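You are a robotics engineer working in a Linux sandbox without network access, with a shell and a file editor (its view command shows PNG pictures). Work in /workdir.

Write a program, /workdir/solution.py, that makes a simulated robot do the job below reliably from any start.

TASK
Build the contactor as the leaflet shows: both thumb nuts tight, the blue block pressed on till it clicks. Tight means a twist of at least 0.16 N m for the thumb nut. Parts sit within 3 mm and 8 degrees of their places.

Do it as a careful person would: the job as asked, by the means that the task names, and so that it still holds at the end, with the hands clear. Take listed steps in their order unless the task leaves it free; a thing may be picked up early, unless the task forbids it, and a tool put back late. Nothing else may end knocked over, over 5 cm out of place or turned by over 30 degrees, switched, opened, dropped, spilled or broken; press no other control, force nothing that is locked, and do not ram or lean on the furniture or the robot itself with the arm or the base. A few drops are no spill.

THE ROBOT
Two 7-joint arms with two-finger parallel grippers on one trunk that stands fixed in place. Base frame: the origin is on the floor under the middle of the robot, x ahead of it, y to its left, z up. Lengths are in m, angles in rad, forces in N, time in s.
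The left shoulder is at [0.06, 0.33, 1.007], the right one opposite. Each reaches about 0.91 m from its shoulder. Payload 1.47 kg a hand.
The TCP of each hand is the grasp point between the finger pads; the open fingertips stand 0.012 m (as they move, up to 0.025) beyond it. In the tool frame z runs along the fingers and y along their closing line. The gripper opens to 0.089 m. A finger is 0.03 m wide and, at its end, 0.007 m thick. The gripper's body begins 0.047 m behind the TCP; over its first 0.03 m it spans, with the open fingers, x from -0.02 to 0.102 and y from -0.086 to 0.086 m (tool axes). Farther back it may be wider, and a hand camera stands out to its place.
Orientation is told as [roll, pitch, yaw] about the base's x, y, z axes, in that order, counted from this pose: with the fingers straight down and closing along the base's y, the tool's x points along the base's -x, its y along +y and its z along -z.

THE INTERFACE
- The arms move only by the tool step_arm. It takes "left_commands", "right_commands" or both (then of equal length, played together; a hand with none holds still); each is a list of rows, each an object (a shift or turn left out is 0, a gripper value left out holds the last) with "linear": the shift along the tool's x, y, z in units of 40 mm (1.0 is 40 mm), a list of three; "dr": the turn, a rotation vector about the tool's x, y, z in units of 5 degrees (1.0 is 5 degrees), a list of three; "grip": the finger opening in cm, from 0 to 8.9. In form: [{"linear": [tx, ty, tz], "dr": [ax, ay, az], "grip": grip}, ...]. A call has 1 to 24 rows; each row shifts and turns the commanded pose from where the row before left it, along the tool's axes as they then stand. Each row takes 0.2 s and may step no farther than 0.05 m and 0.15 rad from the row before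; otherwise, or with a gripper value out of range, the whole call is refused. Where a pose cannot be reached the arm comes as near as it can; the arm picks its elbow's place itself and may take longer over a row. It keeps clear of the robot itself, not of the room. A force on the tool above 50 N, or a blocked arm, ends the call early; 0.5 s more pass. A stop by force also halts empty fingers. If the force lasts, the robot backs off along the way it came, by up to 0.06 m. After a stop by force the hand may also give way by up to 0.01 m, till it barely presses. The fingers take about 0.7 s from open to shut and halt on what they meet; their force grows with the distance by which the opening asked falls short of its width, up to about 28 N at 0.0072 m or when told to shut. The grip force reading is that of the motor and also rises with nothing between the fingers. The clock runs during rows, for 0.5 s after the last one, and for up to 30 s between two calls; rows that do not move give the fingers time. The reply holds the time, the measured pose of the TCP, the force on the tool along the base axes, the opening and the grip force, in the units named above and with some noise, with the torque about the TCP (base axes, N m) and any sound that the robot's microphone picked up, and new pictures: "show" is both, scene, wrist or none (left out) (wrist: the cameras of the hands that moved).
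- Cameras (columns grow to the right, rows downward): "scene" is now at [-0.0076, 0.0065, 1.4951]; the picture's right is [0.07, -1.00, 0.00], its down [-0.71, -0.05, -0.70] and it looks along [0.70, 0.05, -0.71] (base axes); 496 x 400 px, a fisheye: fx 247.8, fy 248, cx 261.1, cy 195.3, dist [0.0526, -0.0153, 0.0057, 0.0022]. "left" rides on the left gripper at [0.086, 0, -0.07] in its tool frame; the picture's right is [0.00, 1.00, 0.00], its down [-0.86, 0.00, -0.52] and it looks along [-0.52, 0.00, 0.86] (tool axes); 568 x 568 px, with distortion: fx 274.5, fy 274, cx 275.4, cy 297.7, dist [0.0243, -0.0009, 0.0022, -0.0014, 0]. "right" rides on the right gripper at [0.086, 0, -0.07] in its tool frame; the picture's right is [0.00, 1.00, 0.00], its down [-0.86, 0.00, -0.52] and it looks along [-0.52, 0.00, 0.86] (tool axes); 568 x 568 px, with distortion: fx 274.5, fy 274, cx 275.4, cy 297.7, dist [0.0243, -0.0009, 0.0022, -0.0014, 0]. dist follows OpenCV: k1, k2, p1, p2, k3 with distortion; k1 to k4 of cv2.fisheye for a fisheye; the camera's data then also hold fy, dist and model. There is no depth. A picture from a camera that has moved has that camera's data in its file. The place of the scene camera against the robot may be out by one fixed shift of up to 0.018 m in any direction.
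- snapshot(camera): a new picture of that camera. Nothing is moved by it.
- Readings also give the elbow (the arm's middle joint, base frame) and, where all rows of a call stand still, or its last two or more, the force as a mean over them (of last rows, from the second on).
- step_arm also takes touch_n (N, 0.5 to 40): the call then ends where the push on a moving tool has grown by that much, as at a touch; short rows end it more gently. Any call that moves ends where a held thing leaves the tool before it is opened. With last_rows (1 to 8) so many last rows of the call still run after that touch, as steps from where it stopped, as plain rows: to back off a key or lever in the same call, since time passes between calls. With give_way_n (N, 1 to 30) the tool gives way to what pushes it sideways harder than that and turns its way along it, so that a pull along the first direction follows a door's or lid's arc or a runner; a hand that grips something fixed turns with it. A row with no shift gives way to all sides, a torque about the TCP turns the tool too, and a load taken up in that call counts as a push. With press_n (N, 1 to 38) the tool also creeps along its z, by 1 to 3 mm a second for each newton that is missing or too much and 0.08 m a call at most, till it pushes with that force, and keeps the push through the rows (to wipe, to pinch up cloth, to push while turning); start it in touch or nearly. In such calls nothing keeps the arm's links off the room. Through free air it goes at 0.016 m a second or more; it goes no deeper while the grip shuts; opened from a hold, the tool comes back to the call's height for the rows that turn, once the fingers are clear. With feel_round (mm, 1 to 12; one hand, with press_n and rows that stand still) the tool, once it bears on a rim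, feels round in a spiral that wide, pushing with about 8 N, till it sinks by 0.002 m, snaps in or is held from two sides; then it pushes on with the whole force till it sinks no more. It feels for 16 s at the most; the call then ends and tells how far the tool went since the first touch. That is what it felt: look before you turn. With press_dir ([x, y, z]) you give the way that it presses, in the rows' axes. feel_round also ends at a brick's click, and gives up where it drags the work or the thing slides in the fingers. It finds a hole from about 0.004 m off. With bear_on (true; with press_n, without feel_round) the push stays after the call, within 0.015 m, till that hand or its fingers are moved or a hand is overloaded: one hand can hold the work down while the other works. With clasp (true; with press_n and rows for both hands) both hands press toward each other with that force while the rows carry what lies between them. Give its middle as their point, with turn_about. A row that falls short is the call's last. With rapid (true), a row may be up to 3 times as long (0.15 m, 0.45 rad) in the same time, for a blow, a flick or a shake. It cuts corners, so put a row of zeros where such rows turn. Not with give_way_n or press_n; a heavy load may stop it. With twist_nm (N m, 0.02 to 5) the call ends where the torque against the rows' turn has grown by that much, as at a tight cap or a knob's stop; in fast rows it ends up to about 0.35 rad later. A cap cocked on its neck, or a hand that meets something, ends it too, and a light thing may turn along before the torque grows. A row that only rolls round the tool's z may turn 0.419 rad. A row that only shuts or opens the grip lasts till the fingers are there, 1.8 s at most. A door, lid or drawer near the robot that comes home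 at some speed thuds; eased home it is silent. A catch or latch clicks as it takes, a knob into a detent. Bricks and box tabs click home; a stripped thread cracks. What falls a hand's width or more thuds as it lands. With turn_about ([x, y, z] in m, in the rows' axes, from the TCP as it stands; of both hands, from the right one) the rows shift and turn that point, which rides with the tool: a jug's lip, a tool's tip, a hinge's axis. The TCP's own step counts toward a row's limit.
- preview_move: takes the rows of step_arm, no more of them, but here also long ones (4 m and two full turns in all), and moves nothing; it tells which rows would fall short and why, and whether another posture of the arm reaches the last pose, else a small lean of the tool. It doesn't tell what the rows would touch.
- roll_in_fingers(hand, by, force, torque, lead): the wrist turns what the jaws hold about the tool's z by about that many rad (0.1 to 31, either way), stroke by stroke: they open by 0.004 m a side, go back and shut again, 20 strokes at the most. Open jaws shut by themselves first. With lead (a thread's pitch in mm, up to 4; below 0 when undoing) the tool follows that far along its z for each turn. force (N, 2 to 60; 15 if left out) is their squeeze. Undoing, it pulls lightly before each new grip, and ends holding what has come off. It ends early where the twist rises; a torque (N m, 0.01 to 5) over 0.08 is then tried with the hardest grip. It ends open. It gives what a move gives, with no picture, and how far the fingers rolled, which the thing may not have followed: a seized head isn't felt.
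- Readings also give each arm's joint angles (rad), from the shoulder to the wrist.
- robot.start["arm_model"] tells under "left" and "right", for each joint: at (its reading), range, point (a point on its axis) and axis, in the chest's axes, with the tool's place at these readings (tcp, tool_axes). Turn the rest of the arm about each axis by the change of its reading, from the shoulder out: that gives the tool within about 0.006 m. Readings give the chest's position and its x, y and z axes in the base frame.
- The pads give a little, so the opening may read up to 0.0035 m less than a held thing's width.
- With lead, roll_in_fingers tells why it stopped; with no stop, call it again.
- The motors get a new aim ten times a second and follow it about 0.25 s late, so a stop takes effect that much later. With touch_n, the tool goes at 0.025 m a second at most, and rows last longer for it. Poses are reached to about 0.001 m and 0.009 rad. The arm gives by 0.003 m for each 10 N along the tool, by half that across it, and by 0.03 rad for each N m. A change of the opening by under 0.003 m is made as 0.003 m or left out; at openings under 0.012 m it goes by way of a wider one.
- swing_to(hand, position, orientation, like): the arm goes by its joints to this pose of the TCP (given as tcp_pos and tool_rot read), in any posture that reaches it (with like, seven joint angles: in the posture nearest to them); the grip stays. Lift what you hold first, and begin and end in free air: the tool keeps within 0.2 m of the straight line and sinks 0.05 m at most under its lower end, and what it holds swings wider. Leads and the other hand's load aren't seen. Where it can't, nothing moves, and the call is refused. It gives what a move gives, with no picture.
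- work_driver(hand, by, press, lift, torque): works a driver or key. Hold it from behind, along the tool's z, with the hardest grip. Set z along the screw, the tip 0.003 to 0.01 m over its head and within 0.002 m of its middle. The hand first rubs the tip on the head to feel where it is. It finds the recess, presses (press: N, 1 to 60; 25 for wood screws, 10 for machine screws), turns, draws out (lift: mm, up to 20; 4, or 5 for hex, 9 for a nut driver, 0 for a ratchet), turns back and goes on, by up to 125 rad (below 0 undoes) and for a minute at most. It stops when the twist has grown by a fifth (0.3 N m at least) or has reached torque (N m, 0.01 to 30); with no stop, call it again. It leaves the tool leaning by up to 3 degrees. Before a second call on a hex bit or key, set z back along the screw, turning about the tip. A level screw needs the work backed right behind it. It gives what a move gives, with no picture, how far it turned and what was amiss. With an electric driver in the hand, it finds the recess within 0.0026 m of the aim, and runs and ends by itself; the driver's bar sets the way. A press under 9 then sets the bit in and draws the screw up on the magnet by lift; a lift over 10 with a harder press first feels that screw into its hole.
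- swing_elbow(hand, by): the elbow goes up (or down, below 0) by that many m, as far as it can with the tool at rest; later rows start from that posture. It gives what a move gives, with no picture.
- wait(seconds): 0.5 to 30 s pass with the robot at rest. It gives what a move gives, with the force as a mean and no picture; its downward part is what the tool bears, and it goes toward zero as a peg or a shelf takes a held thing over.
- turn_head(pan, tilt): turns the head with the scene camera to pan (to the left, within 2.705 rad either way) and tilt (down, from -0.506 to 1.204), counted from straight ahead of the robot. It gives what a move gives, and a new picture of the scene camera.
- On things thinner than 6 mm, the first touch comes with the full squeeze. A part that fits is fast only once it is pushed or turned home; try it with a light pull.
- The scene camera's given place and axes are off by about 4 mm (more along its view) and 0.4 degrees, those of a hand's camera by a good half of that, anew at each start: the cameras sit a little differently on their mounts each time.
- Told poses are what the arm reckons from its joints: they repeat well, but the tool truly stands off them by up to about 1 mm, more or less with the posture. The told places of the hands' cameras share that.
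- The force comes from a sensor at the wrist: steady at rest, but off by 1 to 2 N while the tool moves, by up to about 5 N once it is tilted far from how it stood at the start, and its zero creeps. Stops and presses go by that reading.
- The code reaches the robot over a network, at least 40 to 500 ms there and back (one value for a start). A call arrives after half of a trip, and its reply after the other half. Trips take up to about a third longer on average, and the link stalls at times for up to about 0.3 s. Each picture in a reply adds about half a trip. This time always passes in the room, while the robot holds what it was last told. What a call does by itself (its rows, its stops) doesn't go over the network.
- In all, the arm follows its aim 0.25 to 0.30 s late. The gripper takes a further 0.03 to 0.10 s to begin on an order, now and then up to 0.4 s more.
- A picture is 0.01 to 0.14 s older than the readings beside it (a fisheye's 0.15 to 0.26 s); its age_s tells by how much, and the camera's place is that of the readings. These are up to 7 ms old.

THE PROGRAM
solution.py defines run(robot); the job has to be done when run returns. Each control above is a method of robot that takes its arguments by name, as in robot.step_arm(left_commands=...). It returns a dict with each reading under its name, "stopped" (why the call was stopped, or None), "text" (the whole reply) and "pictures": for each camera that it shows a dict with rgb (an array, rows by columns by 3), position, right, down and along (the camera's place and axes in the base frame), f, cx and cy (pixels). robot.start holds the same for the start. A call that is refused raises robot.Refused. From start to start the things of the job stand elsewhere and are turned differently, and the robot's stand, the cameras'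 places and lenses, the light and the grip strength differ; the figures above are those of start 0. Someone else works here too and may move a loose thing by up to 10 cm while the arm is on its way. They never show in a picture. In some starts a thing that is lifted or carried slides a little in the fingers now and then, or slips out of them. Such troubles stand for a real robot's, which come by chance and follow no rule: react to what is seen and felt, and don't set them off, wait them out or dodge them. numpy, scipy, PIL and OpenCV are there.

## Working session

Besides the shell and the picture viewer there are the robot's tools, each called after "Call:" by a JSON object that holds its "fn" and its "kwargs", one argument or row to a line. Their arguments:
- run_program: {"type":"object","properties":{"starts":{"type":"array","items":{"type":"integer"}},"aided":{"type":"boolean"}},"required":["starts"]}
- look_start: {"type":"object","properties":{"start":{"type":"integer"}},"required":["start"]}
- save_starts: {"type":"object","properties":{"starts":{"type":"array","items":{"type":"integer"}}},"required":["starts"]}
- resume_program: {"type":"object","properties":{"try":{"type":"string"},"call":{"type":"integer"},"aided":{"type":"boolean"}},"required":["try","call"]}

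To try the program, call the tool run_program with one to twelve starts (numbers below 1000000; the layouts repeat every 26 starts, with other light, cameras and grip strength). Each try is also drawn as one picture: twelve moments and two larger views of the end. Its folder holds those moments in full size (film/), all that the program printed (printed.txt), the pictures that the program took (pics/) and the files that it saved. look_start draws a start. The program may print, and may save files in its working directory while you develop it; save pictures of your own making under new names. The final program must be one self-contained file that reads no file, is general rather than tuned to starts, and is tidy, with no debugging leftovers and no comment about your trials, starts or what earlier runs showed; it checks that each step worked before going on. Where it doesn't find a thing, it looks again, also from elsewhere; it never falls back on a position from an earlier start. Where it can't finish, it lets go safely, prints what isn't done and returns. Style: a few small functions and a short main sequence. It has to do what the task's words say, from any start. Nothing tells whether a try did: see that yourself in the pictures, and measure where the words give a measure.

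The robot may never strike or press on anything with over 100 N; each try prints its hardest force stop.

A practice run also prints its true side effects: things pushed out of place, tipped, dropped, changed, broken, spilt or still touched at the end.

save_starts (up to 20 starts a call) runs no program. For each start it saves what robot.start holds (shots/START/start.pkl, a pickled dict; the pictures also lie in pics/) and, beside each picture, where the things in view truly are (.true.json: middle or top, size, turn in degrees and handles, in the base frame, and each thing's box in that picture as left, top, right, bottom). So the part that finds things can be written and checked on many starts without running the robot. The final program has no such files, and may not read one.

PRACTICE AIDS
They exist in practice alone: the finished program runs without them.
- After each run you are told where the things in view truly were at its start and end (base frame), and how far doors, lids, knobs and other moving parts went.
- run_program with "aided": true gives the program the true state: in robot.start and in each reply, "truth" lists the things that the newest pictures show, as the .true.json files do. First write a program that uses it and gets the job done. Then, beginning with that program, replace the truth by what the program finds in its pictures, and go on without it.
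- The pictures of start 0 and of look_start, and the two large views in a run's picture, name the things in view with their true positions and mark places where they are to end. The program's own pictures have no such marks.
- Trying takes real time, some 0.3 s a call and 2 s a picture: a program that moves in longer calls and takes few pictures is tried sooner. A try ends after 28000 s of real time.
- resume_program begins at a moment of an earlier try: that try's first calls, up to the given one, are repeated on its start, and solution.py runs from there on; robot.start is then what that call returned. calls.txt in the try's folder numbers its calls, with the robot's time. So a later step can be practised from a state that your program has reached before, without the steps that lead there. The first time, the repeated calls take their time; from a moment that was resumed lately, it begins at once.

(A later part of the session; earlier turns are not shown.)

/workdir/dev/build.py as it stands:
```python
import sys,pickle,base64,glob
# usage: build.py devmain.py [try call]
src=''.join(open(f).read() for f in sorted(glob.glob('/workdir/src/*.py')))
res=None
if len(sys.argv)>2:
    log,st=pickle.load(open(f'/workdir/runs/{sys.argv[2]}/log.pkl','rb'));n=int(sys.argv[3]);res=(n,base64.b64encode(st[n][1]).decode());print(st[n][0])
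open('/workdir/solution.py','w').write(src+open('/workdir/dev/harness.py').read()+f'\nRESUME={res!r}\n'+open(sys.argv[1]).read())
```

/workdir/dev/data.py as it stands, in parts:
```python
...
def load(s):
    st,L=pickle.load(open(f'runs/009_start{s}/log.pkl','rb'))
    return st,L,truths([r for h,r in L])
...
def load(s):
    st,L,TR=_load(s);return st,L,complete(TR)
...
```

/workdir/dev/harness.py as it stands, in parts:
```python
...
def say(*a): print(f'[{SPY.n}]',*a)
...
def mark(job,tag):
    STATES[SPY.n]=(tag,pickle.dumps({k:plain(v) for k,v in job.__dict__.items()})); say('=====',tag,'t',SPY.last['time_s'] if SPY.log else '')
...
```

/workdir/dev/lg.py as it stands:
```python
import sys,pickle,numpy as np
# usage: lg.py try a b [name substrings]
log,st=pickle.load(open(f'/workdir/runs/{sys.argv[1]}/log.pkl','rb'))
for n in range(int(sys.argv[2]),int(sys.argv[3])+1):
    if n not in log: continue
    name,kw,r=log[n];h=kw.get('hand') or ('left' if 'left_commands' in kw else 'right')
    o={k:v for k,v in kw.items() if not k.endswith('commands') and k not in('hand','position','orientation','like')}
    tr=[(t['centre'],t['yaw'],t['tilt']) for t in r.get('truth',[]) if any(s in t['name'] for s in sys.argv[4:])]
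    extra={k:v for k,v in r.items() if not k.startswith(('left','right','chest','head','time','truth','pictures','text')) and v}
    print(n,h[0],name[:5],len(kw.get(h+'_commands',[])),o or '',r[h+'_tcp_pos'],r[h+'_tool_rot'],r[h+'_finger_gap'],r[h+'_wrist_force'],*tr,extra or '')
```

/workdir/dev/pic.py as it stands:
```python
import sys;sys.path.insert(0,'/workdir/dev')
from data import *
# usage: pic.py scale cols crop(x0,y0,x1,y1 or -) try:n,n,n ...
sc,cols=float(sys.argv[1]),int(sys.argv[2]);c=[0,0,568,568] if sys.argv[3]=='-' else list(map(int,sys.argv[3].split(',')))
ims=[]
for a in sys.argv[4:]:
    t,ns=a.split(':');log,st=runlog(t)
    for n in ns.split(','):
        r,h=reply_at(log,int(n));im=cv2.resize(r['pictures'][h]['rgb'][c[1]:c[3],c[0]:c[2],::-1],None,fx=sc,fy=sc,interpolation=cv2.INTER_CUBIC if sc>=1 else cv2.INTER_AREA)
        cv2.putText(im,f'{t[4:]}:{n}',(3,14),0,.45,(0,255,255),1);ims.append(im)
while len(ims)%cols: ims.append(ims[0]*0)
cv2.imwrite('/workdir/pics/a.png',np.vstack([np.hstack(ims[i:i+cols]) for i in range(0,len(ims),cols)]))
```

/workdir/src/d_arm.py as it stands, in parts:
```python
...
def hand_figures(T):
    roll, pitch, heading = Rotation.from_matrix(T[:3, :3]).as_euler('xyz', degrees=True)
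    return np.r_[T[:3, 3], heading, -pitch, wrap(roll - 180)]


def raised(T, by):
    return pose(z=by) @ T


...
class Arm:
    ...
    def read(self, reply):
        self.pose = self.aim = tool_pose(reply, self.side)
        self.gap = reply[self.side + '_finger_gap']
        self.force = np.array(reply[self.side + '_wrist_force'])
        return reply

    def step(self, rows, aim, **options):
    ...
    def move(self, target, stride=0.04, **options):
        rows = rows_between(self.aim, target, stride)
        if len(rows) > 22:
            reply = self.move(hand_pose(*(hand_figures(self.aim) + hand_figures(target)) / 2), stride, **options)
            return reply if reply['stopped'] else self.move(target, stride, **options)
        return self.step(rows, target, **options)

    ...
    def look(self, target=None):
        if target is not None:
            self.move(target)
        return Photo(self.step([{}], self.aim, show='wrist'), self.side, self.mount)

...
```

Call:
{"fn": "run_program", "kwargs": {
  "starts": [31,32,44],
  "aided": true
}}

```text
start 31: the program ran to its end; ended at 1040 s after 571 calls; force stops 1, the hardest at 118 N; side effects: none; picture: runs/012_start31/film.png
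truly, at the start (base frame, m): contactor base middle [0.717, -0.002, 0.804], turned -84.0 degrees; buffer pad middle [0.627, 0.188, 0.752], turned -78.0 degrees; magnet core middle [0.701, 0.203, 0.766], turned -78.0 degrees; contactor coil middle [0.615, 0.318, 0.76], turned -78.0 degrees; return spring middle [0.703, 0.311, 0.77], turned -78.0 degrees; armature carrier middle [0.777, 0.255, 0.774], turned -78.0 degrees; contactor housing middle [0.847, 0.331, 0.788], turned -78.0 degrees; copper terminal middle [0.578, -0.19, 0.754], turned 90.0 degrees; copper terminal middle [0.662, -0.191, 0.754], turned -90.0 degrees; contact bridge middle [0.734, -0.191, 0.752], turned -90.0 degrees; copper terminal middle [0.577, -0.24, 0.754], turned 90.0 degrees; copper terminal middle [0.662, -0.241, 0.754], turned -90.0 degrees; contact bridge middle [0.733, -0.241, 0.752], turned -90.0 degrees; copper terminal middle [0.577, -0.29, 0.754], turned 90.0 degrees; copper terminal middle [0.661, -0.291, 0.754], turned -90.0 degrees; contact bridge middle [0.733, -0.291, 0.752], turned -90.0 degrees
truly, at the end (base frame, m): contactor base middle [0.617, 0.008, 0.804], turned -92.0 degrees; contactor coil middle [0.617, 0.007, 0.777], turned -92.0 degrees; armature carrier middle [0.617, 0.008, 0.82], turned -92.0 degrees; contactor housing middle [0.616, 0.008, 0.786], turned -92.0 degrees; copper terminal middle [0.593, 0.043, 0.824], turned 88.0 degrees; copper terminal middle [0.642, 0.041, 0.824], turned -91.0 degrees; copper terminal middle [0.592, 0.009, 0.824], turned 88.0 degrees; arc cover middle [0.617, 0.007, 0.839], turned -92.0 degrees; thumb nut middle [0.647, -0.411, 0.755], turned -90.0 degrees; auxiliary block middle [0.713, -0.385, 0.764], turned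 -47.0 degrees; kitting board middle [0.708, -0.301, 0.744], turned -90.0 degrees; kitting board middle [0.736, 0.277, 0.751], turned -78.0 degrees
   8.1 794.6  -0.    0.  -91.7] 0.75
[485] in hand [   0.2   -0.8   27.  -179.9    0.2   90.8] 0.84 0.014 [-0.1 -0.2 -0.3]
[485] mate [616.9   8.1 794.7  -0.    0.  -91.7] [0.65, 0.89]
[485] ===== hover t 886.7
[487] peck 0 0 [-0.16  0.07  7.74] [-0.3  0.1 -0.4] False
[488] down [0.44 0.47 0.84] [-0.6 -0.3  0.4] True
[494] seated [33.8 -0.4 38.7 -0.6 -0.3  0.6] [1.0, 0.98]
[496] ===== cover t 904.8
[501] seen cover [ 827.6 -301.2  748.6   -0.    -0.   -90.5] moved [ 0.   0.6  0.3 -0.   0.   0. ] [0.94, 0.9]
[503] gripped 0.02 [-0.4 -0.2  0.2] [-0.61 20.11  0.17] [-23.7  -0.3  61.1 159.9   0.1  89.9]
[504] in hand [-23.9  -0.2  61.1 159.9   0.1  89.9] 0.89 0.02 [-0.3  0.  -0.1]
[516] seen cover [ 667.3 -255.5  748.6   -0.     0.   -90.5] moved [ 0.7 -0.2  0.3  0.   0.   0. ] [0.83, 0.87]
[518] gripped 0.0581 [ 0.   0.2 -0.2] [-90.33   0.29  -0.29] [   0.1   -0.2   37.4 -179.7   -0.3    0.1]
[519] in hand [   0.3    0.6   37.4 -179.7   -0.3    0.2] 0.78 0.0581 [-0.5 -0.5  0.3]
[523] in hand [   0.4    0.4   37.5 -179.7   -0.3    0.2] 0.8 0.0581 [-0.2  0.1 -1. ]
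[523] mate [615.2   8.6 740.9   0.    0.  -90.6] 1.0
[526] in hand [   0.3    0.7   37.4 -179.7   -0.4    0.2] 0.76 0.0581 [-0.1 -0.2 -1. ]
[526] mate [616.4   7.9 740.9   0.    0.  -91.8] [0.0, 1.0]
[526] ===== hover t 961.8
[528] peck 0 0 [ 0.1  -0.1  13.23] [-0.2 -0.1 -0.9] False
[529] down [0.4  0.3  2.63] [-0.4 -0.1 -0.9] True
[535] seated [ 0.  -0.1 78.  -0.   0.1  0.1] [0.85, 0.78]
[537] ===== nut t 982.7
[542] seen nut [ 647.1 -349.9  748.5    0.     0.   -87.1] moved [ 0.   0.2  0.6  0.  -0.   0. ] [1.0, 0.86]
[544] gripped 0.024 [-0.2 -0.1  0.1] [0.02 0.11 0.  ] [ -0.2  -0.7  27.5 179.9  -0.   87.2]
[545] in hand [ -0.2  -0.6  27.5 179.9  -0.   87.2] 0.85 0.024 [0.  0.  0.1]
[549] in hand [ -0.4  -0.3  27.5 179.9  -0.   87.2] 0.96 0.024 [-0.1  0.  -0.7]
[549] mate [616.7   7.7 740.5   0.    0.  -91.7] 0.74
[552] in hand [ -0.3  -0.7  27.5 179.9  -0.   87.2] 0.9 0.024 [-0.3  0.1 -0.7]
[552] mate [616.8   8.7 740.5   0.    0.  -91.7] [1.0, 0.92]
[552] ===== hover t 1011.1
[554] peck 0 0 [ 0.82 -0.01 12.93] [-0.8 -0.6 -0.6] True
[556] peck 0 0 [ 0.82 -0.01 12.63] [-0.3 -0.1 -0.6] True
[558] peck 1 0 [ 1.62 -0.01 13.83] [ 0.  -0.2  0.2] True
[560] peck 0 1 [ 0.22  0.69 13.43] [-0.3 -0.7 -0.5] True
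[562] peck -1 0 [-0.28 -0.21  9.33] [ 0.2  0.  -0.5] False
[563] down [-0.28 -0.11  5.83] [-0.3  0.1  0.2] True
[569] seated [-61.4   0.1 115.   -0.1   0.1  -0.1] [0.19, 0.37]
[571] ===== end t 1040.0

start 32: the program ran to its end; ended at 164 s after 89 calls; force stops 0; side effects: contactor pad is still touched; picture: runs/012_start32/film.png
truly, at the start (base frame, m): contactor base middle [0.761, -0.03, 0.804], turned -107.0 degrees; buffer pad middle [0.589, 0.278, 0.752], turned -104.0 degrees; magnet core middle [0.662, 0.26, 0.766], turned -104.0 degrees; contactor coil middle [0.635, 0.401, 0.76], turned -104.0 degrees; return spring middle [0.724, 0.404, 0.77], turned -104.0 degrees; return spring middle [0.712, 0.356, 0.77], turned -104.0 degrees; armature carrier middle [0.753, 0.273, 0.774], turned -104.0 degrees; contactor housing middle [0.85, 0.311, 0.788], turned -104.0 degrees; copper terminal middle [0.584, -0.193, 0.754], turned 85.0 degrees; copper terminal middle [0.668, -0.201, 0.754], turned -95.0 degrees; contact bridge middle [0.739, -0.208, 0.752], turned -95.0 degrees; copper terminal middle [0.579, -0.243, 0.754], turned 85.0 degrees; copper terminal middle [0.663, -0.251, 0.754], turned -95.0 degrees; contact bridge middle [0.735, -0.258, 0.752], turned -95.0 degrees; copper terminal middle [0.575, -0.293, 0.754], turned 85.0 degrees; copper terminal middle [0.659, -0.301, 0.754], turned -95.0 degrees
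truly, at the end (base frame, m): contactor base middle [0.615, 0.009, 0.804], turned -90.0 degrees; buffer pad middle [0.615, 0.005, 0.766], turned -91.0 degrees; magnet core middle [0.662, 0.26, 0.766], turned -104.0 degrees; contactor coil middle [0.635, 0.401, 0.76], turned -104.0 degrees; armature carrier middle [0.753, 0.273, 0.774], turned -104.0 degrees; contactor housing middle [0.85, 0.311, 0.788], turned -104.0 degrees; copper terminal middle [0.584, -0.193, 0.754], turned 85.0 degrees; copper terminal middle [0.668, -0.201, 0.754], turned -95.0 degrees; contact bridge middle [0.739, -0.208, 0.752], turned -95.0 degrees; copper terminal middle [0.579, -0.243, 0.754], turned 85.0 degrees; copper terminal middle [0.663, -0.251, 0.754], turned -95.0 degrees; contact bridge middle [0.735, -0.258, 0.752], turned -95.0 degrees; copper terminal middle [0.575, -0.293, 0.754], turned 85.0 degrees; copper terminal middle [0.659, -0.301, 0.754], turned -95.0 degrees; contact bridge middle [0.73, -0.307, 0.752], turned -95.0 degrees; arc cover middle [0.824, -0.326, 0.769], turned -95.0 degrees
[17] mount [0.7 1.9 4.6 0.1 0.1 0.3] 5 0.8718104495747266
[32] mount [-0.8 -0.2  0.5  0.1 -0.2 -0. ] 13 0.8802747791952895
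[32] ===== base t 74.9
[40] seen base [ 761.1  -31.5  740.2   -0.    -0.  -106.4] moved [ 0.   3.1  0.2 -0.  -0.  -0.3] [0.86, 0.83]
[42] gripped 0.0061 [0.4 0.1 0.3] [-16.31  11.97   0.11] [-17.6 -62.2 111.  168.    0.1  90.1]
[43] in hand [-18.  -61.1 110.9 168.    0.2  90. ] 0.83 0.0061 [-0.3 -0.1  0.5]
[54] ===== pad t 114.6
[59] seen pad [ 589.2  277.5  748.6   -0.    -0.  -104. ] moved [-0.1 -0.   0.1  0.  -0.   0. ] [1.0, 0.99]
[61] gripped 0.0181 [-0.3  0.1  0.1] [76.12  0.11  0.11] [  -0.1    0.7   28.  -179.9    0.1 -179.9]
[62] in hand [  -0.3    0.9   28.  -179.9    0.1  179. ] 0.92 0.0181 [0.  0.2 0.1]
[66] in hand [  -0.6    0.6   28.  -179.9    0.2  179.1] 0.93 0.0181 [0.3 0.1 0.1]
[66] mate [615.2   5.4 740.    0.   -0.  -90. ] 0.67
[69] in hand [  -0.6    0.7   28.  -179.9    0.1  178.9] 0.94 0.0181 [ 0.5 -0.1  0.2]
[69] mate [615.2   5.5 740.2  -0.   -0.  -89.9] [0.64, 0.39]
[69] ===== hover t 139.6
[71] peck 0 0 [ 0.25  0.13 16.29] [0.1 0.  1.1] True
[73] peck 0 0 [ 0.35  0.03 16.09] [0.3 0.4 0.9] True
[75] peck 1 0 [ 0.85 -0.17 16.19] [0.2 0.  0.5] True
[77] peck 0 1 [ 0.25  0.83 16.19] [ 0.4 -0.4  0.8] True
[79] peck -1 0 [-1.05 -0.37 16.49] [-0.1 -0.3  0.7] True
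[81] peck 0 -1 [ 0.35 -1.07 16.29] [0.3 0.  0.8] True
[83] peck 1 1 [ 0.75  0.83 16.19] [0.2 0.1 0.6] True
[85] peck -1 1 [-0.85  1.03 16.49] [ 0.5 -0.2  0.5] True
[87] peck -1 -1 [-1.35 -0.77 16.29] [0.4 0.1 0.7] True
[89] peck 1 -1 [ 0.75 -1.47 16.09] [ 0.2 -0.5  0.7] True
Traceback (most recent call last):
  File "solution.py", line 716, in run
    devmain(SPY,job)
    ~~~~~~~^^^^^^^^^
  File "solution.py", line 734, in devmain
    mark(job,a[1]);job.install(job.left if a[0]=='L' else job.right,*a[1:])
                   ~~~~~~~~~~~^^^^^^^^^^^^^^^^^^^^^^^^^^^^^^^^^^^^^^^^^^^^^
  File "solution.py", line 651, in install
    self.insert(arm, mate.pose @ seat @ inv(held), entry * MM, short * MM)
    ~~~~~~~~~~~^^^^^^^^^^^^^^^^^^^^^^^^^^^^^^^^^^^^^^^^^^^^^^^^^^^^^^^^^^^
  File "solution.py", line 636, in insert
    raise SystemExit('no entry')
SystemExit: no entry

start 44: the program ran to its end; ended at 240 s after 102 calls; force stops 0; side effects: none; picture: runs/012_start44/film.png
truly, at the start (base frame, m): contactor base middle [0.79, 0.004, 0.804], turned -66.0 degrees; buffer pad middle [0.623, 0.216, 0.752], turned -75.0 degrees; magnet core middle [0.695, 0.235, 0.766], turned -75.0 degrees; contactor coil middle [0.604, 0.346, 0.76], turned -75.0 degrees; return spring middle [0.68, 0.392, 0.77], turned -75.0 degrees; return spring middle [0.693, 0.343, 0.77], turned -75.0 degrees; armature carrier middle [0.769, 0.291, 0.774], turned -75.0 degrees; contactor housing middle [0.836, 0.37, 0.788], turned -75.0 degrees; copper terminal middle [0.562, -0.215, 0.754], turned 92.0 degrees; copper terminal middle [0.646, -0.213, 0.754], turned -88.0 degrees; contact bridge middle [0.718, -0.211, 0.752], turned -88.0 degrees; copper terminal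 middle [0.563, -0.265, 0.754], turned 92.0 degrees; copper terminal middle [0.648, -0.263, 0.754], turned -88.0 degrees; contact bridge middle [0.719, -0.261, 0.752], turned -88.0 degrees; copper terminal middle [0.564, -0.315, 0.754], turned 92.0 degrees; copper terminal middle [0.649, -0.313, 0.754], turned -88.0 degrees
truly, at the end (base frame, m): contactor base middle [0.616, 0.009, 0.804], turned -90.0 degrees; buffer pad middle [0.664, 0.241, 0.752], turned -70.0 degrees; magnet core middle [0.68, 0.231, 0.765], turned -70.0 degrees; contactor coil middle [0.604, 0.346, 0.76], turned -75.0 degrees; return spring middle [0.68, 0.392, 0.77], turned -75.0 degrees; return spring middle [0.693, 0.343, 0.77], turned -75.0 degrees; armature carrier middle [0.769, 0.291, 0.774], turned -75.0 degrees; contactor housing middle [0.836, 0.37, 0.788], turned -75.0 degrees; copper terminal middle [0.562, -0.215, 0.754], turned 92.0 degrees; copper terminal middle [0.646, -0.213, 0.754], turned -88.0 degrees; contact bridge middle [0.718, -0.211, 0.752], turned -88.0 degrees; copper terminal middle [0.563, -0.265, 0.754], turned 92.0 degrees; copper terminal middle [0.648, -0.263, 0.754], turned -88.0 degrees; contact bridge middle [0.719, -0.261, 0.752], turned -88.0 degrees; copper terminal middle [0.564, -0.315, 0.754], turned 92.0 degrees; copper terminal middle [0.649, -0.313, 0.754], turned -88.0 degrees
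[17] mount [-0.1 -2.  -1.1 -0.5 -0.2  0. ] 5 0.8421652421652421
[32] mount [-2.5 -0.6 -0.8 -0.  -0.1 -0.1] 13 0.8828413284132841
[32] ===== base t 86.4
[40] seen base [790.1   3.1 740.9   0.   -0.  -65.9] moved [ 2.4  5.3  0.9  0.  -0.  -1.9] [0.84, 0.82]
[42] gripped 0.0061 [-0.1  0.   0. ] [24.27 27.96  0.11] [-43.  -61.5 105.6 152.    0.2  90.1]
[43] in hand [-43.  -60.6 105.6 152.    0.2  90.2] 0.78 0.0061 [-0.2  0.2  0. ]
[54] ===== pad t 138.2
[59] seen pad [622.1 215.4 748.6  -0.    0.  -75.4] moved [-0.2 -0.4 -0.3 -0.   0.   0. ] [1.0, 0.0]
[59] TROUBLE not there
[69] seen pad [665.7 240.6 748.5   0.   -0.  -66.2] moved [ 0.2 -0.6  0.5  0.  -0.  -1.1] [0.99, 0.6]
[70] STOP [ 0.57 -0.26  5.44]
[71] gripped 0.0324 [-1.7 -1.   4.1] [114.22  -0.11   0.23] [   0.4    0.5   33.8 -179.8   -0.1 -179.5]
[72] in hand [   0.3   -0.3   33.8 -179.8   -0.1 -178. ] 0.64 0.0324 [-1.6 -1.1  4.1]
[76] in hand [   0.3   -0.6   33.8 -179.8   -0.1 -179.1] 0.14 0.0324 [ 0.   0.  -0.2]
[76] mate [615.2   7.8 740.   -0.    0.  -90.3] 0.9
[79] in hand [   0.2    0.1   33.8 -179.8   -0.1 -177.9] 0.58 0.0324 [ 0.  -0.1 -0.5]
[79] mate [615.3   7.9 740.2  -0.   -0.  -90.4] [0.91, 0.64]
[79] ===== hover t 194.8
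[81] peck 0 0 [ 0.59 -0.44 13.55] [ 0.  -0.2  0. ] False
[82] down [ 0.69 -0.54 13.75] [ 0.  -0.1  0. ] False
[88] seated [-0.5 -0.1  2.9  0.1  0.2  0.4] [0.37, 0.39]
[90] ===== core t 215.1
[95] seen core [694.1 235.1 748.7  -0.    0.  -80.1] moved [-1.  -0.9 -0.2  0.   0.  -4.7] [0.37, 0.22]
[95] TROUBLE not there
Traceback (most recent call last):
  File "solution.py", line 648, in install
    held = self.pick(arm, part, HOLDS[kind], heading)
  File "solution.py", line 558, in pick
    raise Trouble('not there')
<run_path>.Trouble: not there

During handling of the above exception, another exception occurred:

Traceback (most recent call last):
  File "solution.py", line 716, in run
    devmain(SPY,job)
    ~~~~~~~^^^^^^^^^
  File "solution.py", line 734, in devmain
    mark(job,a[1]);job.install(job.left if a[0]=='L' else job.right,*a[1:])
                   ~~~~~~~~~~~^^^^^^^^^^^^^^^^^^^^^^^^^^^^^^^^^^^^^^^^^^^^^
  File "solution.py", line 657, in install
    part = self.refind(arm, kind)
  File "solution.py", line 593, in refind
    raise Trouble('not found')
<run_path>.Trouble: not found
```

```bash
cd /workdir; grep -v "in hand\|hover\|gripped" runs/012_start31/printed.txt | sed 's/  */ /g; s/moved.*\] \[/[/' | head -150 | cut -c1-90; python3 dev/lg.py 012_start31 1 571 | grep -i "stopped" | grep -v "as much as was asked" | cut -c1-420
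```

```text
[17] mount [-2. -1.2 0.8 -0. 0.2 0.4] 5 0.8424507658643327
[32] mount [ 3.1 -0.2 -0.2 -0.3 0.2 -0. ] 13 0.8848263254113345
[32] ===== base t 80.2
[40] seen base [717. -1.5 741.1 -0. -0. -84.4] [0.84, 0.83]
[54] ===== pad t 124.6
[59] seen pad [626.8 188.1 748.6 -0. 0. -78.1] [1.0, 0.95]
[66] mate [615.3 7.8 740. 0. 0. -90. ] 0.86
[69] mate [615.2 7.8 741. 0. 0. -90. ] [0.79, 0.86]
[71] peck 0 0 [ 0.38 0.17 13.69] [0. 0.2 0.1] False
[72] down [ 0.38 0.27 13.79] [0.1 0.3 0. ] False
[78] seated [-0.3 0.1 4.8 0.1 -0.1 -0.7] [0.9, 0.98]
[80] ===== core t 170.9
[85] seen core [700.1 203.6 748.8 -0. -0. -77.8] [0.79, 0.72]
[92] mate [615.2 7.6 740.7 0. 0. -90. ] 0.84
[95] mate [615.2 8. 740.6 0. 0. -90.1] [0.7, 0.83]
[97] peck 0 0 [0.08 0.38 2.63] [ 0.2 0.2 -2. ] False
[98] down [ 0.18 -0.02 0.53] [ 0. 0. -1.5] True
[104] seated [ 0.1 0.2 13.1 -0.4 0. -0. ] [0.86, 0.72]
[106] ===== coil t 221.9
[111] seen coil [614.5 318.6 748.6 -0. -0. -78. ] [1.0, 0.97]
[118] mate [615.3 7.8 740.9 0. 0. -90.1] 0.79
[121] mate [615. 8.1 740.9 0. 0. -90. ] [0.76, 0.82]
[123] peck 0 0 [ 0.33 0.48 20.69] [ 0.2 0.2 -1.3] False
[124] down [ 0.93 -0.12 0.69] [0.3 0. 0.1] True
[130] seated [ 0.3 0. 24.3 0.2 0.1 0.1] [1.0, 1.0]
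[132] ===== spring t 271.4
[137] seen spring [703. 311.6 746.3 -0. 0. -90.2] [0.52, 0.62]
[144] mate [615.8 7.8 740.8 0. 0. -90.1] 0.84
[147] mate [615.9 8. 741.4 0. 0. -90.1] [0.87, 0.81]
[149] peck 0 0 [ 0.08 -0.71 114.82] [0. 0.2 0. ] False
[150] down [ 0.08 -0.41 102.62] [0.1 0.1 0.4] True
[156] seated [-61.5 0.8 7.7 0.2 -1.1 0.1] [0.74, 0.62]
[158] ===== spring t 316.1
[163] seen spring [693.2 360.4 746.8 -0. -0. -90. ] [0.61, 0.66]
[170] mate [615.7 7.1 740.9 0. 0. -90. ] 0.79
[173] mate [615.7 7.1 741. 0. 0. -90. ] [0.83, 0.7]
[175] peck 0 0 [ 0.6 -0.23 115.22] [0.1 0.2 0.1] False
[176] down [ 0.7 -0.33 103.82] [0.2 0.1 0.5] True
[182] seated [60.4 0. 7.7 -0.2 0.2 0. ] [0.76, 0.48]
[184] ===== carrier t 363.5
[189] seen carrier [776.4 255.8 748.3 0. 0. -78. ] [0.76, 0.88]
[196] mate [615.6 7.7 740.7 0. 0. -90. ] 0.84
[199] mate [615.7 7.7 741.4 0. 0. -90. ] [0.9, 0.85]
[201] peck 0 0 [ 0.38 -0.2 66.45] [-0.1 0.3 -0.6] False
[203] down [-0.22 -0.7 0.75] [0. 0.5 0.8] True
[209] seated [ 0.3 0.1 53.6 -0. 0. 0. ] [0.84, 0.82]
[211] ===== housing t 416.1
[216] seen housing [847.3 331.8 748.6 0. 0. -78.1] [0.82, 0.84]
[231] seen housing [696. 279.8 748.5 0. 0. -78. ] [0.17, 0.21]
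[231] TROUBLE not there
[241] seen housing [718.8 284.4 748.4 0. -0. -78. ] [0.89, 0.91]
[248] mate [615.3 8. 740.6 0. 0. -90.1] 0.74
[251] mate [615.5 8.2 740.7 0. 0. -90. ] [0.0, 0.94]
[253] peck 0 0 [ 0.48 0.06 47.15] [-0.1 -0.1 -1.4] False
[254] down [ 0.68 -0.14 41.85] [-0.3 0. 0.3] True
[260] seated [ 0.5 0. 4. 0.1 -0.7 -0.2] [0.2, 0.09]
[262] ===== terminal t 511.0
[267] seen terminal [ 583. -189.5 747.9 0. 0. 89.5] [0.96, 0.97]
[274] mate [615.8 8.2 744.9 0.1 -0.7 -89.9] 0.1
[277] mate [616. 7.6 745.9 0.1 -0.7 -91.6] [0.06, 0.88]
[279] peck 0 0 [-0.79 0.1 2.31] [ 0. -0.1 -0.3] False
[280] down [-0.59 0.7 0.71] [0.1 0.1 0.5] True
[286] seated [-34.2 -18.2 72.8 -0.1 -0.5 180. ] [0.98, 0.99]
[288] ===== terminal t 555.6
[293] seen terminal [ 582.7 -239.5 748. 0. -0. 89.1] [1.0, 0.97]
[300] mate [615.8 7.7 745.9 0.1 -0.7 -91.8] 0.89
[303] mate [615.8 7.7 746. 0.1 -0.7 -91.7] [0.89, 0.85]
[305] peck 0 0 [-0.19 0.01 2.44] [-0.2 0.1 -0.4] False
[306] down [0.11 0.11 0.24] [-0.6 0.5 2.8] False
[312] seated [ 0. -18.1 72. -0.1 -0.9 179.3] [0.92, 0.99]
[314] ===== terminal t 600.3
[319] seen terminal [ 582.5 -289.5 748.4 0. 0. 89.4] [1.0, 0.96]
[326] mate [615.7 7.5 745.9 0.1 -0.7 -91.9] 0.85
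[329] mate [615.8 7.6 746.2 0.1 -0.7 -91.8] [0.92, 0.84]
[331] peck 0 0 [0.34 0.06 2.45] [-0.1 0. -0.4] False
[332] down [ 0.34 0.16 -0.35] [-0.3 -0.1 1.9] False
[338] seated [ 33.7 -18.2 70.9 -0. -0.9 179.2] [0.96, 0.98]
[340] ===== terminal t 641.8
[345] seen terminal [ 655. -190. 748.2 0. 0. -90.4] [1.0, 0.99]
[352] mate [615.7 7.6 746.1 0.1 -0.7 -91.8] 0.91
[355] mate [615.7 7.5 745.8 0.1 -0.7 -91.7] [0.93, 0.96]
[357] peck 0 0 [ 0.51 -0.03 2.91] [ 0. 0. -0.3] False
[358] down [ 0.71 -0.23 0.81] [0.2 0.1 0.3] True
[364] seated [-34. 18.7 72. -1. 0.4 0.3] [0.99, 0.97]
[366] ===== terminal t 686.9
[371] seen terminal [ 654.8 -240. 748.5 0. 0. -90.4] [1.0, 1.0]
[378] mate [615.7 7.8 745.8 0.1 -0.7 -91.7] 0.9
[381] mate [615.8 8. 746.2 0.1 -0.7 -91.7] [0.94, 0.89]
[383] peck 0 0 [0.23 0.39 2.89] [ 0.1 0.1 -0.4] False
[384] down [0.63 0.19 0.09] [-0.9 -0.9 3. ] False
[390] seated [ 0. 18.8 71.6 -1. 0.3 0.5] [0.99, 0.99]
[392] ===== terminal t 729.3
[397] seen terminal [ 654.3 -290. 748.1 -0. -0. -90.6] [1.0, 0.99]
[404] mate [616.1 7.8 746.1 0.1 -0.7 -91.7] 0.93
[407] mate [616.1 7.9 746.7 0.1 -0.7 -91.6] [0.97, 0.96]
[409] peck 0 0 [-0.68 -0.12 2.5 ] [ 0.1 0.1 -0.4] False
[410] down [-0.38 -0.12 -1.1 ] [0.7 0.1 1.6] False
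[416] seated [34.4 18.2 71.2 -0.9 -0.1 0.6] [0.99, 0.99]
[418] ===== bridge t 773.7
[423] seen bridge [ 732.9 -190.6 748.1 -0. 0. -90.6] [1.0, 1.0]
[430] mate [616. 8. 794.2 -0. 0. -90.6] 0.71
[433] mate [616.6 8.1 794. -0. 0. -91.7] [0.85, 0.85]
[435] peck 0 0 [-0.49 -0.08 8.22] [ 0.1 0. -0.3] False
[436] down [-0.39 -0.28 1.02] [-0.2 -0.1 0.6] True
[442] seated [-33.7 -0.4 39.4 -0.4 0.6 0.9] [1.0, 1.0]
[444] ===== bridge t 817.0
[449] seen bridge [ 732.7 -240.4 748.1 0. 0. -90.7] [1.0, 1.0]
[456] mate [617. 8.3 794.1 -0. 0. -92.2] 0.77
[459] mate [616.8 8.4 794.1 -0. 0. -91.7] [0.78, 0.87]
[461] peck 0 0 [0.13 0.06 8.32] [-0.1 0.1 -0.3] False
[462] down [0.23 0.26 0.92] [ 0. -0.2 0.3] True
[468] seated [-0. 0.5 40.7 0. 0.1 0.6] [1.0, 0.98]
[470] ===== bridge t 860.4
[475] seen bridge [ 732.4 -290.8 748.3 0. -0. -90.6] [1.0, 1.0]
[482] mate [616.8 8.1 794.6 -0. 0. -91.7] 0.75
[485] mate [616.9 8.1 794.7 -0. 0. -91.7] [0.65, 0.89]
[487] peck 0 0 [-0.16 0.07 7.74] [-0.3 0.1 -0.4] False
[488] down [0.44 0.47 0.84] [-0.6 -0.3 0.4] True
[494] seated [33.8 -0.4 38.7 -0.6 -0.3 0.6] [1.0, 0.98]
[496] ===== cover t 904.8
[501] seen cover [ 827.6 -301.2 748.6 -0. -0. -90.5] [0.94, 0.9]
[516] seen cover [ 667.3 -255.5 748.6 -0. 0. -90.5] [0.83, 0.87]
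[523] mate [615.2 8.6 740.9 0. 0. -90.6] 1.0
[526] mate [616.4 7.9 740.9 0. 0. -91.8] [0.0, 1.0]
[528] peck 0 0 [ 0.1 -0.1 13.23] [-0.2 -0.1 -0.9] False
[529] down [0.4 0.3 2.63] [-0.4 -0.1 -0.9] True
[535] seated [ 0. -0.1 78. -0. 0.1 0.1] [0.85, 0.78]
[537] ===== nut t 982.7
[542] seen nut [ 647.1 -349.9 748.5 0. 0. -87.1] [1.0, 0.86]
[549] mate [616.7 7.7 740.5 0. 0. -91.7] 0.74
[552] mate [616.8 8.7 740.5 0. 0. -91.7] [1.0, 0.92]
[554] peck 0 0 [ 0.82 -0.01 12.93] [-0.8 -0.6 -0.6] True
[556] peck 0 0 [ 0.82 -0.01 12.63] [-0.3 -0.1 -0.6] True
[558] peck 1 0 [ 1.62 -0.01 13.83] [ 0. -0.2 0.2] True
[560] peck 0 1 [ 0.22 0.69 13.43] [-0.3 -0.7 -0.5] True
[562] peck -1 0 [-0.28 -0.21 9.33] [ 0.2 0. -0.5] False
[563] down [-0.28 -0.11 5.83] [-0.3 0.1 0.2] True
[569] seated [-61.4 0.1 115. -0.1 0.1 -0.1] [0.19, 0.37]
[571] ===== end t 1040.0
276 r step_ 3  [0.5927, 0.0412, 0.8535] [0.014, -0.01, -3.138] 0.014 [-0.3, 0.0, -0.4] {'stopped': 'stopped in row 3 (right hand): the force on the tool passed its limit at 118 N (the readings are from after the stop); the commanded pose is now the measured one', 'stops so far': '1, the hardest at 118 N', 'stopped in row 3 (right hand)': 'the force on the tool passed its limit at 118 N (the readings are from after th
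```

```bash
cd /workdir && python3 dev/lg.py 012_start31 273 279 housing | cut -c1-170;python3 dev/lg.py 012_start31 300 303 housing | cut -c1-170; python3 dev/lg.py 012_start31 218 226 housing | cut -c1-170; python3 dev/lg.py 012_start31 253 257 housing base| cut -c1-210; python3 - <<'E'
import pickle
log,st=pickle.load(open('runs/012_start31/log.pkl','rb'))
print(log[276][1]);print([l for l in log[276][2]['text'].split('\n') if l.startswith('stop')])
for n in (150,176,254,563): print(log[n][2]['stopped'], {k:v for k,v in log[n][2].items() if 'moment' in k})
print({n:{k:v for k,v in r.items() if 'ound' in k or 'hear' in k} for n,(a,b,r) in log.items() if 'ound' in r['text'] or 'thud' in r['text']})
E
python3 dev/pic.py 0.8 3 - 012_start31:151,207,251,255,258,492,526,564,567
```

```text
273 r step_ 12  [0.5366, 0.0421, 0.9082] [-0.003, 0.0, 3.136] 0.014 [-0.3, -0.2, -0.6] ([0.616, 0.008, 0.828], -90.0, 0) 
274 r step_ 1 {'show': 'wrist'} [0.5363, 0.0421, 0.9081] [-0.005, 0.0, 3.138] 0.014 [-0.1, -0.1, -0.5] ([0.616, 0.008, 0.828], -90.0, 0) 
275 r step_ 3  [0.595, 0.0428, 0.9089] [0.014, 0.007, -3.136] 0.014 [0.0, 0.1, -0.4] ([0.616, 0.008, 0.828], -90.0, 0) 
276 r step_ 3  [0.5927, 0.0412, 0.8535] [0.014, -0.01, -3.138] 0.014 [-0.3, 0.0, -0.4] ([0.616, 0.008, 0.786], -92.0, 0) {'stopped': 'stopped in row 3 (right hand): the f
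277 r step_ 1 {'show': 'wrist'} [0.5921, 0.041, 0.8526] [0.015, -0.012, -3.138] 0.014 [0.0, -0.1, -0.4] ([0.616, 0.008, 0.786], -92.0, 0) {'stops so far': '1, the hardest
278 r step_ 1  [0.5966, 0.0426, 0.8526] [0.014, -0.004, 3.117] 0.014 [-0.3, -0.1, -0.4] ([0.616, 0.008, 0.786], -92.0, 0) {'stops so far': '1, the hardest at 118 N'}
279 r step_ 7 {'touch_n': 2} [0.5963, 0.0425, 0.8463] [0.016, -0.004, 3.119] 0.014 [0.0, -0.1, -0.3] ([0.616, 0.008, 0.786], -92.0, 0) {'stops so far': '1, the hardest at
300 r step_ 1 {'show': 'wrist'} [0.5366, 0.0107, 0.909] [0.0, 0.008, 3.108] 0.014 [-0.2, 0.0, -0.3] ([0.616, 0.008, 0.786], -92.0, 0) {'stops so far': '1, the hardest at 
301 r step_ 3  [0.5961, 0.0079, 0.9082] [0.01, 0.007, 3.108] 0.014 [-0.1, -0.1, -0.5] ([0.616, 0.008, 0.786], -92.0, 0) {'stops so far': '1, the hardest at 118 N'}
302 r step_ 3  [0.5959, 0.0087, 0.8615] [0.01, 0.009, 3.108] 0.014 [-0.1, 0.0, -0.3] ([0.616, 0.008, 0.786], -92.0, 0) {'stops so far': '1, the hardest at 118 N'}
303 r step_ 1 {'show': 'wrist'} [0.5958, 0.0085, 0.8613] [0.01, 0.007, 3.108] 0.014 [-0.4, -0.2, -0.4] ([0.616, 0.008, 0.786], -92.0, 0) {'stops so far': '1, the hardest 
218 l step_ 2  [0.8307, 0.328, 0.849] [0.0, 0.424, -2.93] 0.0051 [-0.3, -0.4, 0.0] ([0.847, 0.331, 0.788], -78.0, 0) 
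219 l step_ 1 {'show': 'wrist'} [0.8307, 0.328, 0.849] [0.0, 0.424, -2.93] 0.0051 [-0.4, -0.4, 0.1] ([0.847, 0.331, 0.788], -78.0, 0) 
220 l step_ 3  [0.8311, 0.3285, 0.8613] [0.0, 0.422, -2.929] 0.0051 [-0.6, 0.1, -1.5] ([0.848, 0.332, 0.8], -78.0, 0) 
221 l step_ 17  [0.6779, 0.2749, 0.8615] [0.0, 0.424, -2.929] 0.0051 [-0.3, 0.0, -1.2] ([0.705, 0.281, 0.808], -78.0, 18) 
222 l step_ 1 {'show': 'wrist'} [0.6781, 0.2748, 0.8612] [0.0, 0.422, -2.931] 0.0051 [-0.1, 0.0, -1.5] ([0.705, 0.281, 0.808], -78.0, 18) 
223 l step_ 5 {'touch_n': 4} [0.6791, 0.2755, 0.8484] [0.0, 0.426, -2.929] 0.0049 [-0.2, 1.8, 1.5] ([0.706, 0.281, 0.795], -78.0, 18) 
224 l step_ 2  [0.6788, 0.2741, 0.8475] [-0.002, 0.426, -2.929] 0.0167 [-0.2, 0.2, 0.0] ([0.719, 0.284, 0.788], -78.0, 0) 
225 l step_ 2  [0.6787, 0.274, 0.8875] [-0.002, 0.426, -2.93] 0.0167 [0.2, 0.2, -0.1] ([0.719, 0.284, 0.788], -78.0, 0) 
226 l step_ 2  [0.6788, 0.2741, 0.8873] [-0.002, 0.426, -2.929] 0.0699 [-0.1, 0.1, 0.0] ([0.719, 0.284, 0.788], -78.0, 0) 
253 l step_ 7 {'touch_n': 2} [0.6164, 0.0082, 0.8651] [-0.002, 0.0, -1.571] 0.0581 [-0.1, -0.1, -1.4] ([0.616, 0.007, 0.804], -90.0, 0) ([0.616, 0.008, 0.833], -90.0, 0) 
254 l step_ 13 {'touch_n': 4} [0.6166, 0.008, 0.8598] [0.0, 0.003, -1.572] 0.0581 [-0.3, 0.0, 0.3] ([0.616, 0.007, 0.804], -90.0, 0) ([0.616, 0.008, 0.828], -90.0, 0) {'stopped': "stopped in row 6 (left hand): 
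255 l step_ 1 {'show': 'wrist'} [0.6165, 0.008, 0.8598] [0.0, 0.003, -1.572] 0.0581 [-0.2, -0.2, 0.2] ([0.616, 0.007, 0.804], -90.0, 0) ([0.616, 0.008, 0.828], -90.0, 0) 
256 l step_ 2  [0.6164, 0.0082, 0.8597] [0.0, 0.003, -1.572] 0.0664 [-0.1, 0.2, 0.1] ([0.616, 0.007, 0.804], -90.0, 0) ([0.616, 0.008, 0.828], -90.0, 0) 
257 l step_ 2  [0.616, 0.009, 0.9072] [0.0, 0.003, -1.572] 0.0664 [-0.2, 0.1, -0.1] ([0.616, 0.007, 0.804], -90.0, 0) ([0.616, 0.008, 0.828], -90.0, 0) 
{'right_commands': [{'linear': [-0.00028933120335972173, -0.0030330134434970388, 0.4131913528865244], 'dr': [0.0036865025278188836, -0.0025116944912318574, 0.0019021886649271962]}, {'linear': [-0.0001992574810233405, -0.002900045748989097, 0.41319236078901644], 'dr': [0.003686921365501709, -0.0025110814009888325, 0.0019029992401566234]}, {'linear': [-0.00010918377944535429, -0.0027670775789561536, 0.41319330626701234], 'dr': [0.003687340203450911, -0.002510468048453868, 0.0019038095265652682]}]}
['stops so far: 1, the hardest at 118 N', 'stopped in row 3 (right hand): the force on the tool passed its limit at 118 N (the readings are from after the stop); the commanded pose is now the measured one']
stopped in row 10 (left hand): the force on the tool changed by as much as was asked; the commanded pose now lies on the row's line, as far along as the tool got {'left_moment': [-0.01, 0.02, 0.01], 'right_moment': [0.01, -0.05, -0.01]}
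stopped in row 9 (left hand): the force on the tool changed by as much as was asked; the commanded pose now lies on the row's line, as far along as the tool got {'left_moment': [-0.01, -0.01, 0.01], 'right_moment': [0.02, -0.09, -0.01]}
stopped in row 6 (left hand): the force on the tool changed by as much as was asked; the commanded pose now lies on the row's line, as far along as the tool got {'left_moment': [0.07, -0.04, -0.02], 'right_moment': [0.04, -0.06, 0.0]}
stopped in row 5 (right hand): the force on the tool changed by as much as was asked; the commanded pose now lies on the row's line, as far along as the tool got {'left_moment': [-0.05, -0.08, -0.01], 'right_moment': [0.0, -0.05, 0.02]}
{152: {'heard': 'thud'}}
```

View /workdir/pics/a.png

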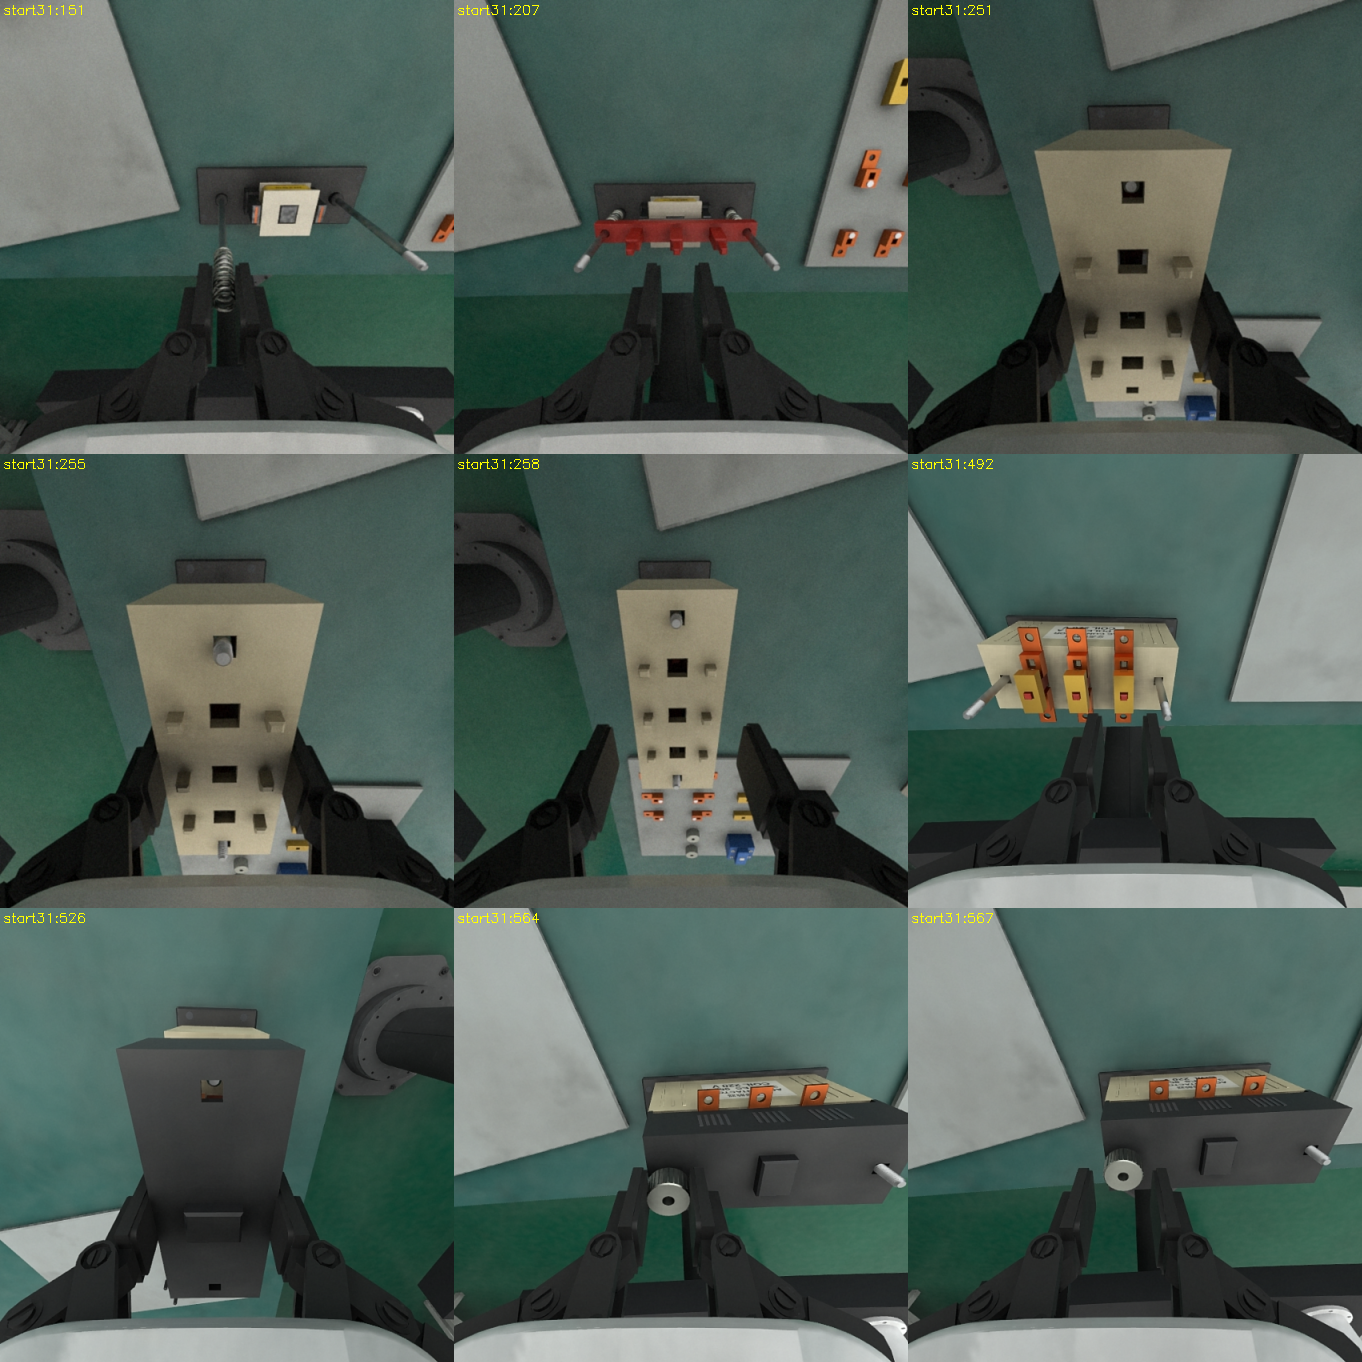

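```bash
cd /workdir
cat > dev/m2.py <<'E'
def ex(r): return {k:v for k,v in r.items() if not k.startswith(('left','right','chest','head','truth','pictures','text','stops so')) and (v or ' ' in k)}
def screw(job,arm,goal):
    robot=arm.robot
    r=arm.move(raised(goal,.004),.001,touch_n=2);say('touch',(arm.pose-goal)[:3,3]*1000)
    r=arm.step([{}]*3,arm.aim,press_n=6,feel_round=3);say('feel',(arm.pose-goal)[:3,3]*1000,arm.force,ex(r))
    arm.look()
    for i in range(4):
        r=arm.read(robot.roll_in_fingers(hand='right',by=25,lead=1.0,torque=0.22));say('roll',(arm.pose-goal)[:3,3]*1000,hand_figures(arm.pose)[3:],arm.gap,r['right_moment'],ex(r))
        arm.look();say([(t['name'],t['centre'],t['yaw']) for t in SPY.last['truth'] if 'nut' in t['name'] or 'base' in t['name']])
        if 'twist' in r['text'] or 'tight' in r['text']: break
def devmain(robot,job):
    arm=job.right
    screw(job,arm,job.goal)
    mark(job,'screwed')
E
python3 dev/build.py dev/m2.py 012_start31 552
```

```text
hover
```

Call:
{"fn": "resume_program", "kwargs": {
  "try": "012_start31",
  "call": 552,
  "aided": true
}}

```text
start 31: the program ran to its end; ended at 1179 s after 9 calls; force stops 1, the hardest at 118 N; side effects: none; picture: runs/013_start31/film.png
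truly, at the start (base frame, m): contactor base middle [0.717, -0.002, 0.804], turned -84.0 degrees; buffer pad middle [0.627, 0.188, 0.752], turned -78.0 degrees; magnet core middle [0.701, 0.203, 0.766], turned -78.0 degrees; contactor coil middle [0.615, 0.318, 0.76], turned -78.0 degrees; return spring middle [0.703, 0.311, 0.77], turned -78.0 degrees; armature carrier middle [0.777, 0.255, 0.774], turned -78.0 degrees; contactor housing middle [0.847, 0.331, 0.788], turned -78.0 degrees; copper terminal middle [0.578, -0.19, 0.754], turned 90.0 degrees; copper terminal middle [0.662, -0.191, 0.754], turned -90.0 degrees; contact bridge middle [0.734, -0.191, 0.752], turned -90.0 degrees; copper terminal middle [0.577, -0.24, 0.754], turned 90.0 degrees; copper terminal middle [0.662, -0.241, 0.754], turned -90.0 degrees; contact bridge middle [0.733, -0.241, 0.752], turned -90.0 degrees; copper terminal middle [0.577, -0.29, 0.754], turned 90.0 degrees; copper terminal middle [0.661, -0.291, 0.754], turned -90.0 degrees; contact bridge middle [0.733, -0.291, 0.752], turned -90.0 degrees
truly, at the end (base frame, m): contactor base middle [0.617, 0.008, 0.804], turned -91.0 degrees; buffer pad middle [0.617, 0.008, 0.75], turned -91.0 degrees; magnet core middle [0.616, 0.007, 0.772], turned -91.0 degrees; contactor coil middle [0.617, 0.007, 0.777], turned -92.0 degrees; return spring middle [0.619, 0.069, 0.776], turned -81.0 degrees; armature carrier middle [0.617, 0.008, 0.82], turned -91.0 degrees; contactor housing middle [0.616, 0.008, 0.786], turned -91.0 degrees; copper terminal middle [0.593, 0.043, 0.824], turned 88.0 degrees; copper terminal middle [0.642, 0.041, 0.824], turned -91.0 degrees; contact bridge middle [0.618, 0.041, 0.838], turned -91.0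 degrees; copper terminal middle [0.592, 0.009, 0.824], turned 88.0 degrees; copper terminal middle [0.641, 0.008, 0.824], turned -91.0 degrees; contact bridge middle [0.617, 0.008, 0.838], turned -91.0 degrees; copper terminal middle [0.591, -0.025, 0.824], turned 88.0 degrees; copper terminal middle [0.64, -0.026, 0.824], turned -91.0 degrees; contact bridge middle [0.617, -0.026, 0.838], turned -91.0 degrees
[553] touch [ 0.92 -0.61 13.23]
[554] feel [-0.28 -0.71  5.83] [-0.8  0.4 -0.6] {'stopped': 'stopped in row 3 (right hand): it sank and bears again, or is held from two sides; the commanded pose is now the measured one', 'time_s': 1017.7, 'the right tool went since the first touch': [-0.0014, -0.0002, -0.0076], 'stopped in row 3 (right hand)': 'it sank and bears again, or is held from two sides; the commanded pose is now the measured one'}
[556] roll [-0.08  0.09  3.23] [-124.71    0.4     0.17] 0.0359 [0.02, -0.04, 0.03] {'time_s': 1081.4, 'fingers rolled': 17.802, 'strokes': 7}
[557] [('contactor base', [0.617, 0.008, 0.804], -92.0)]
[558] roll [ 0.22 -0.01  1.03] [-125.11    0.23   -0.57] 0.0359 [0.03, -0.03, 0.03] {'time_s': 1143.1, 'fingers rolled': 15.708, 'strokes': 6}
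[559] [('contactor base', [0.617, 0.008, 0.804], -92.0)]
[560] roll [-0.98 -0.61  1.03] [26.91 -0.57  0.11] 0.0365 [0.03, -0.05, 0.05] {'stopped': 'the twist at the wrist rose to the torque asked for', 'time_s': 1178.1, 'fingers rolled': 4.485, 'strokes': 4}
[561] [('contactor base', [0.617, 0.008, 0.804], -91.0)]
[561] ===== screwed t 1179.1
```

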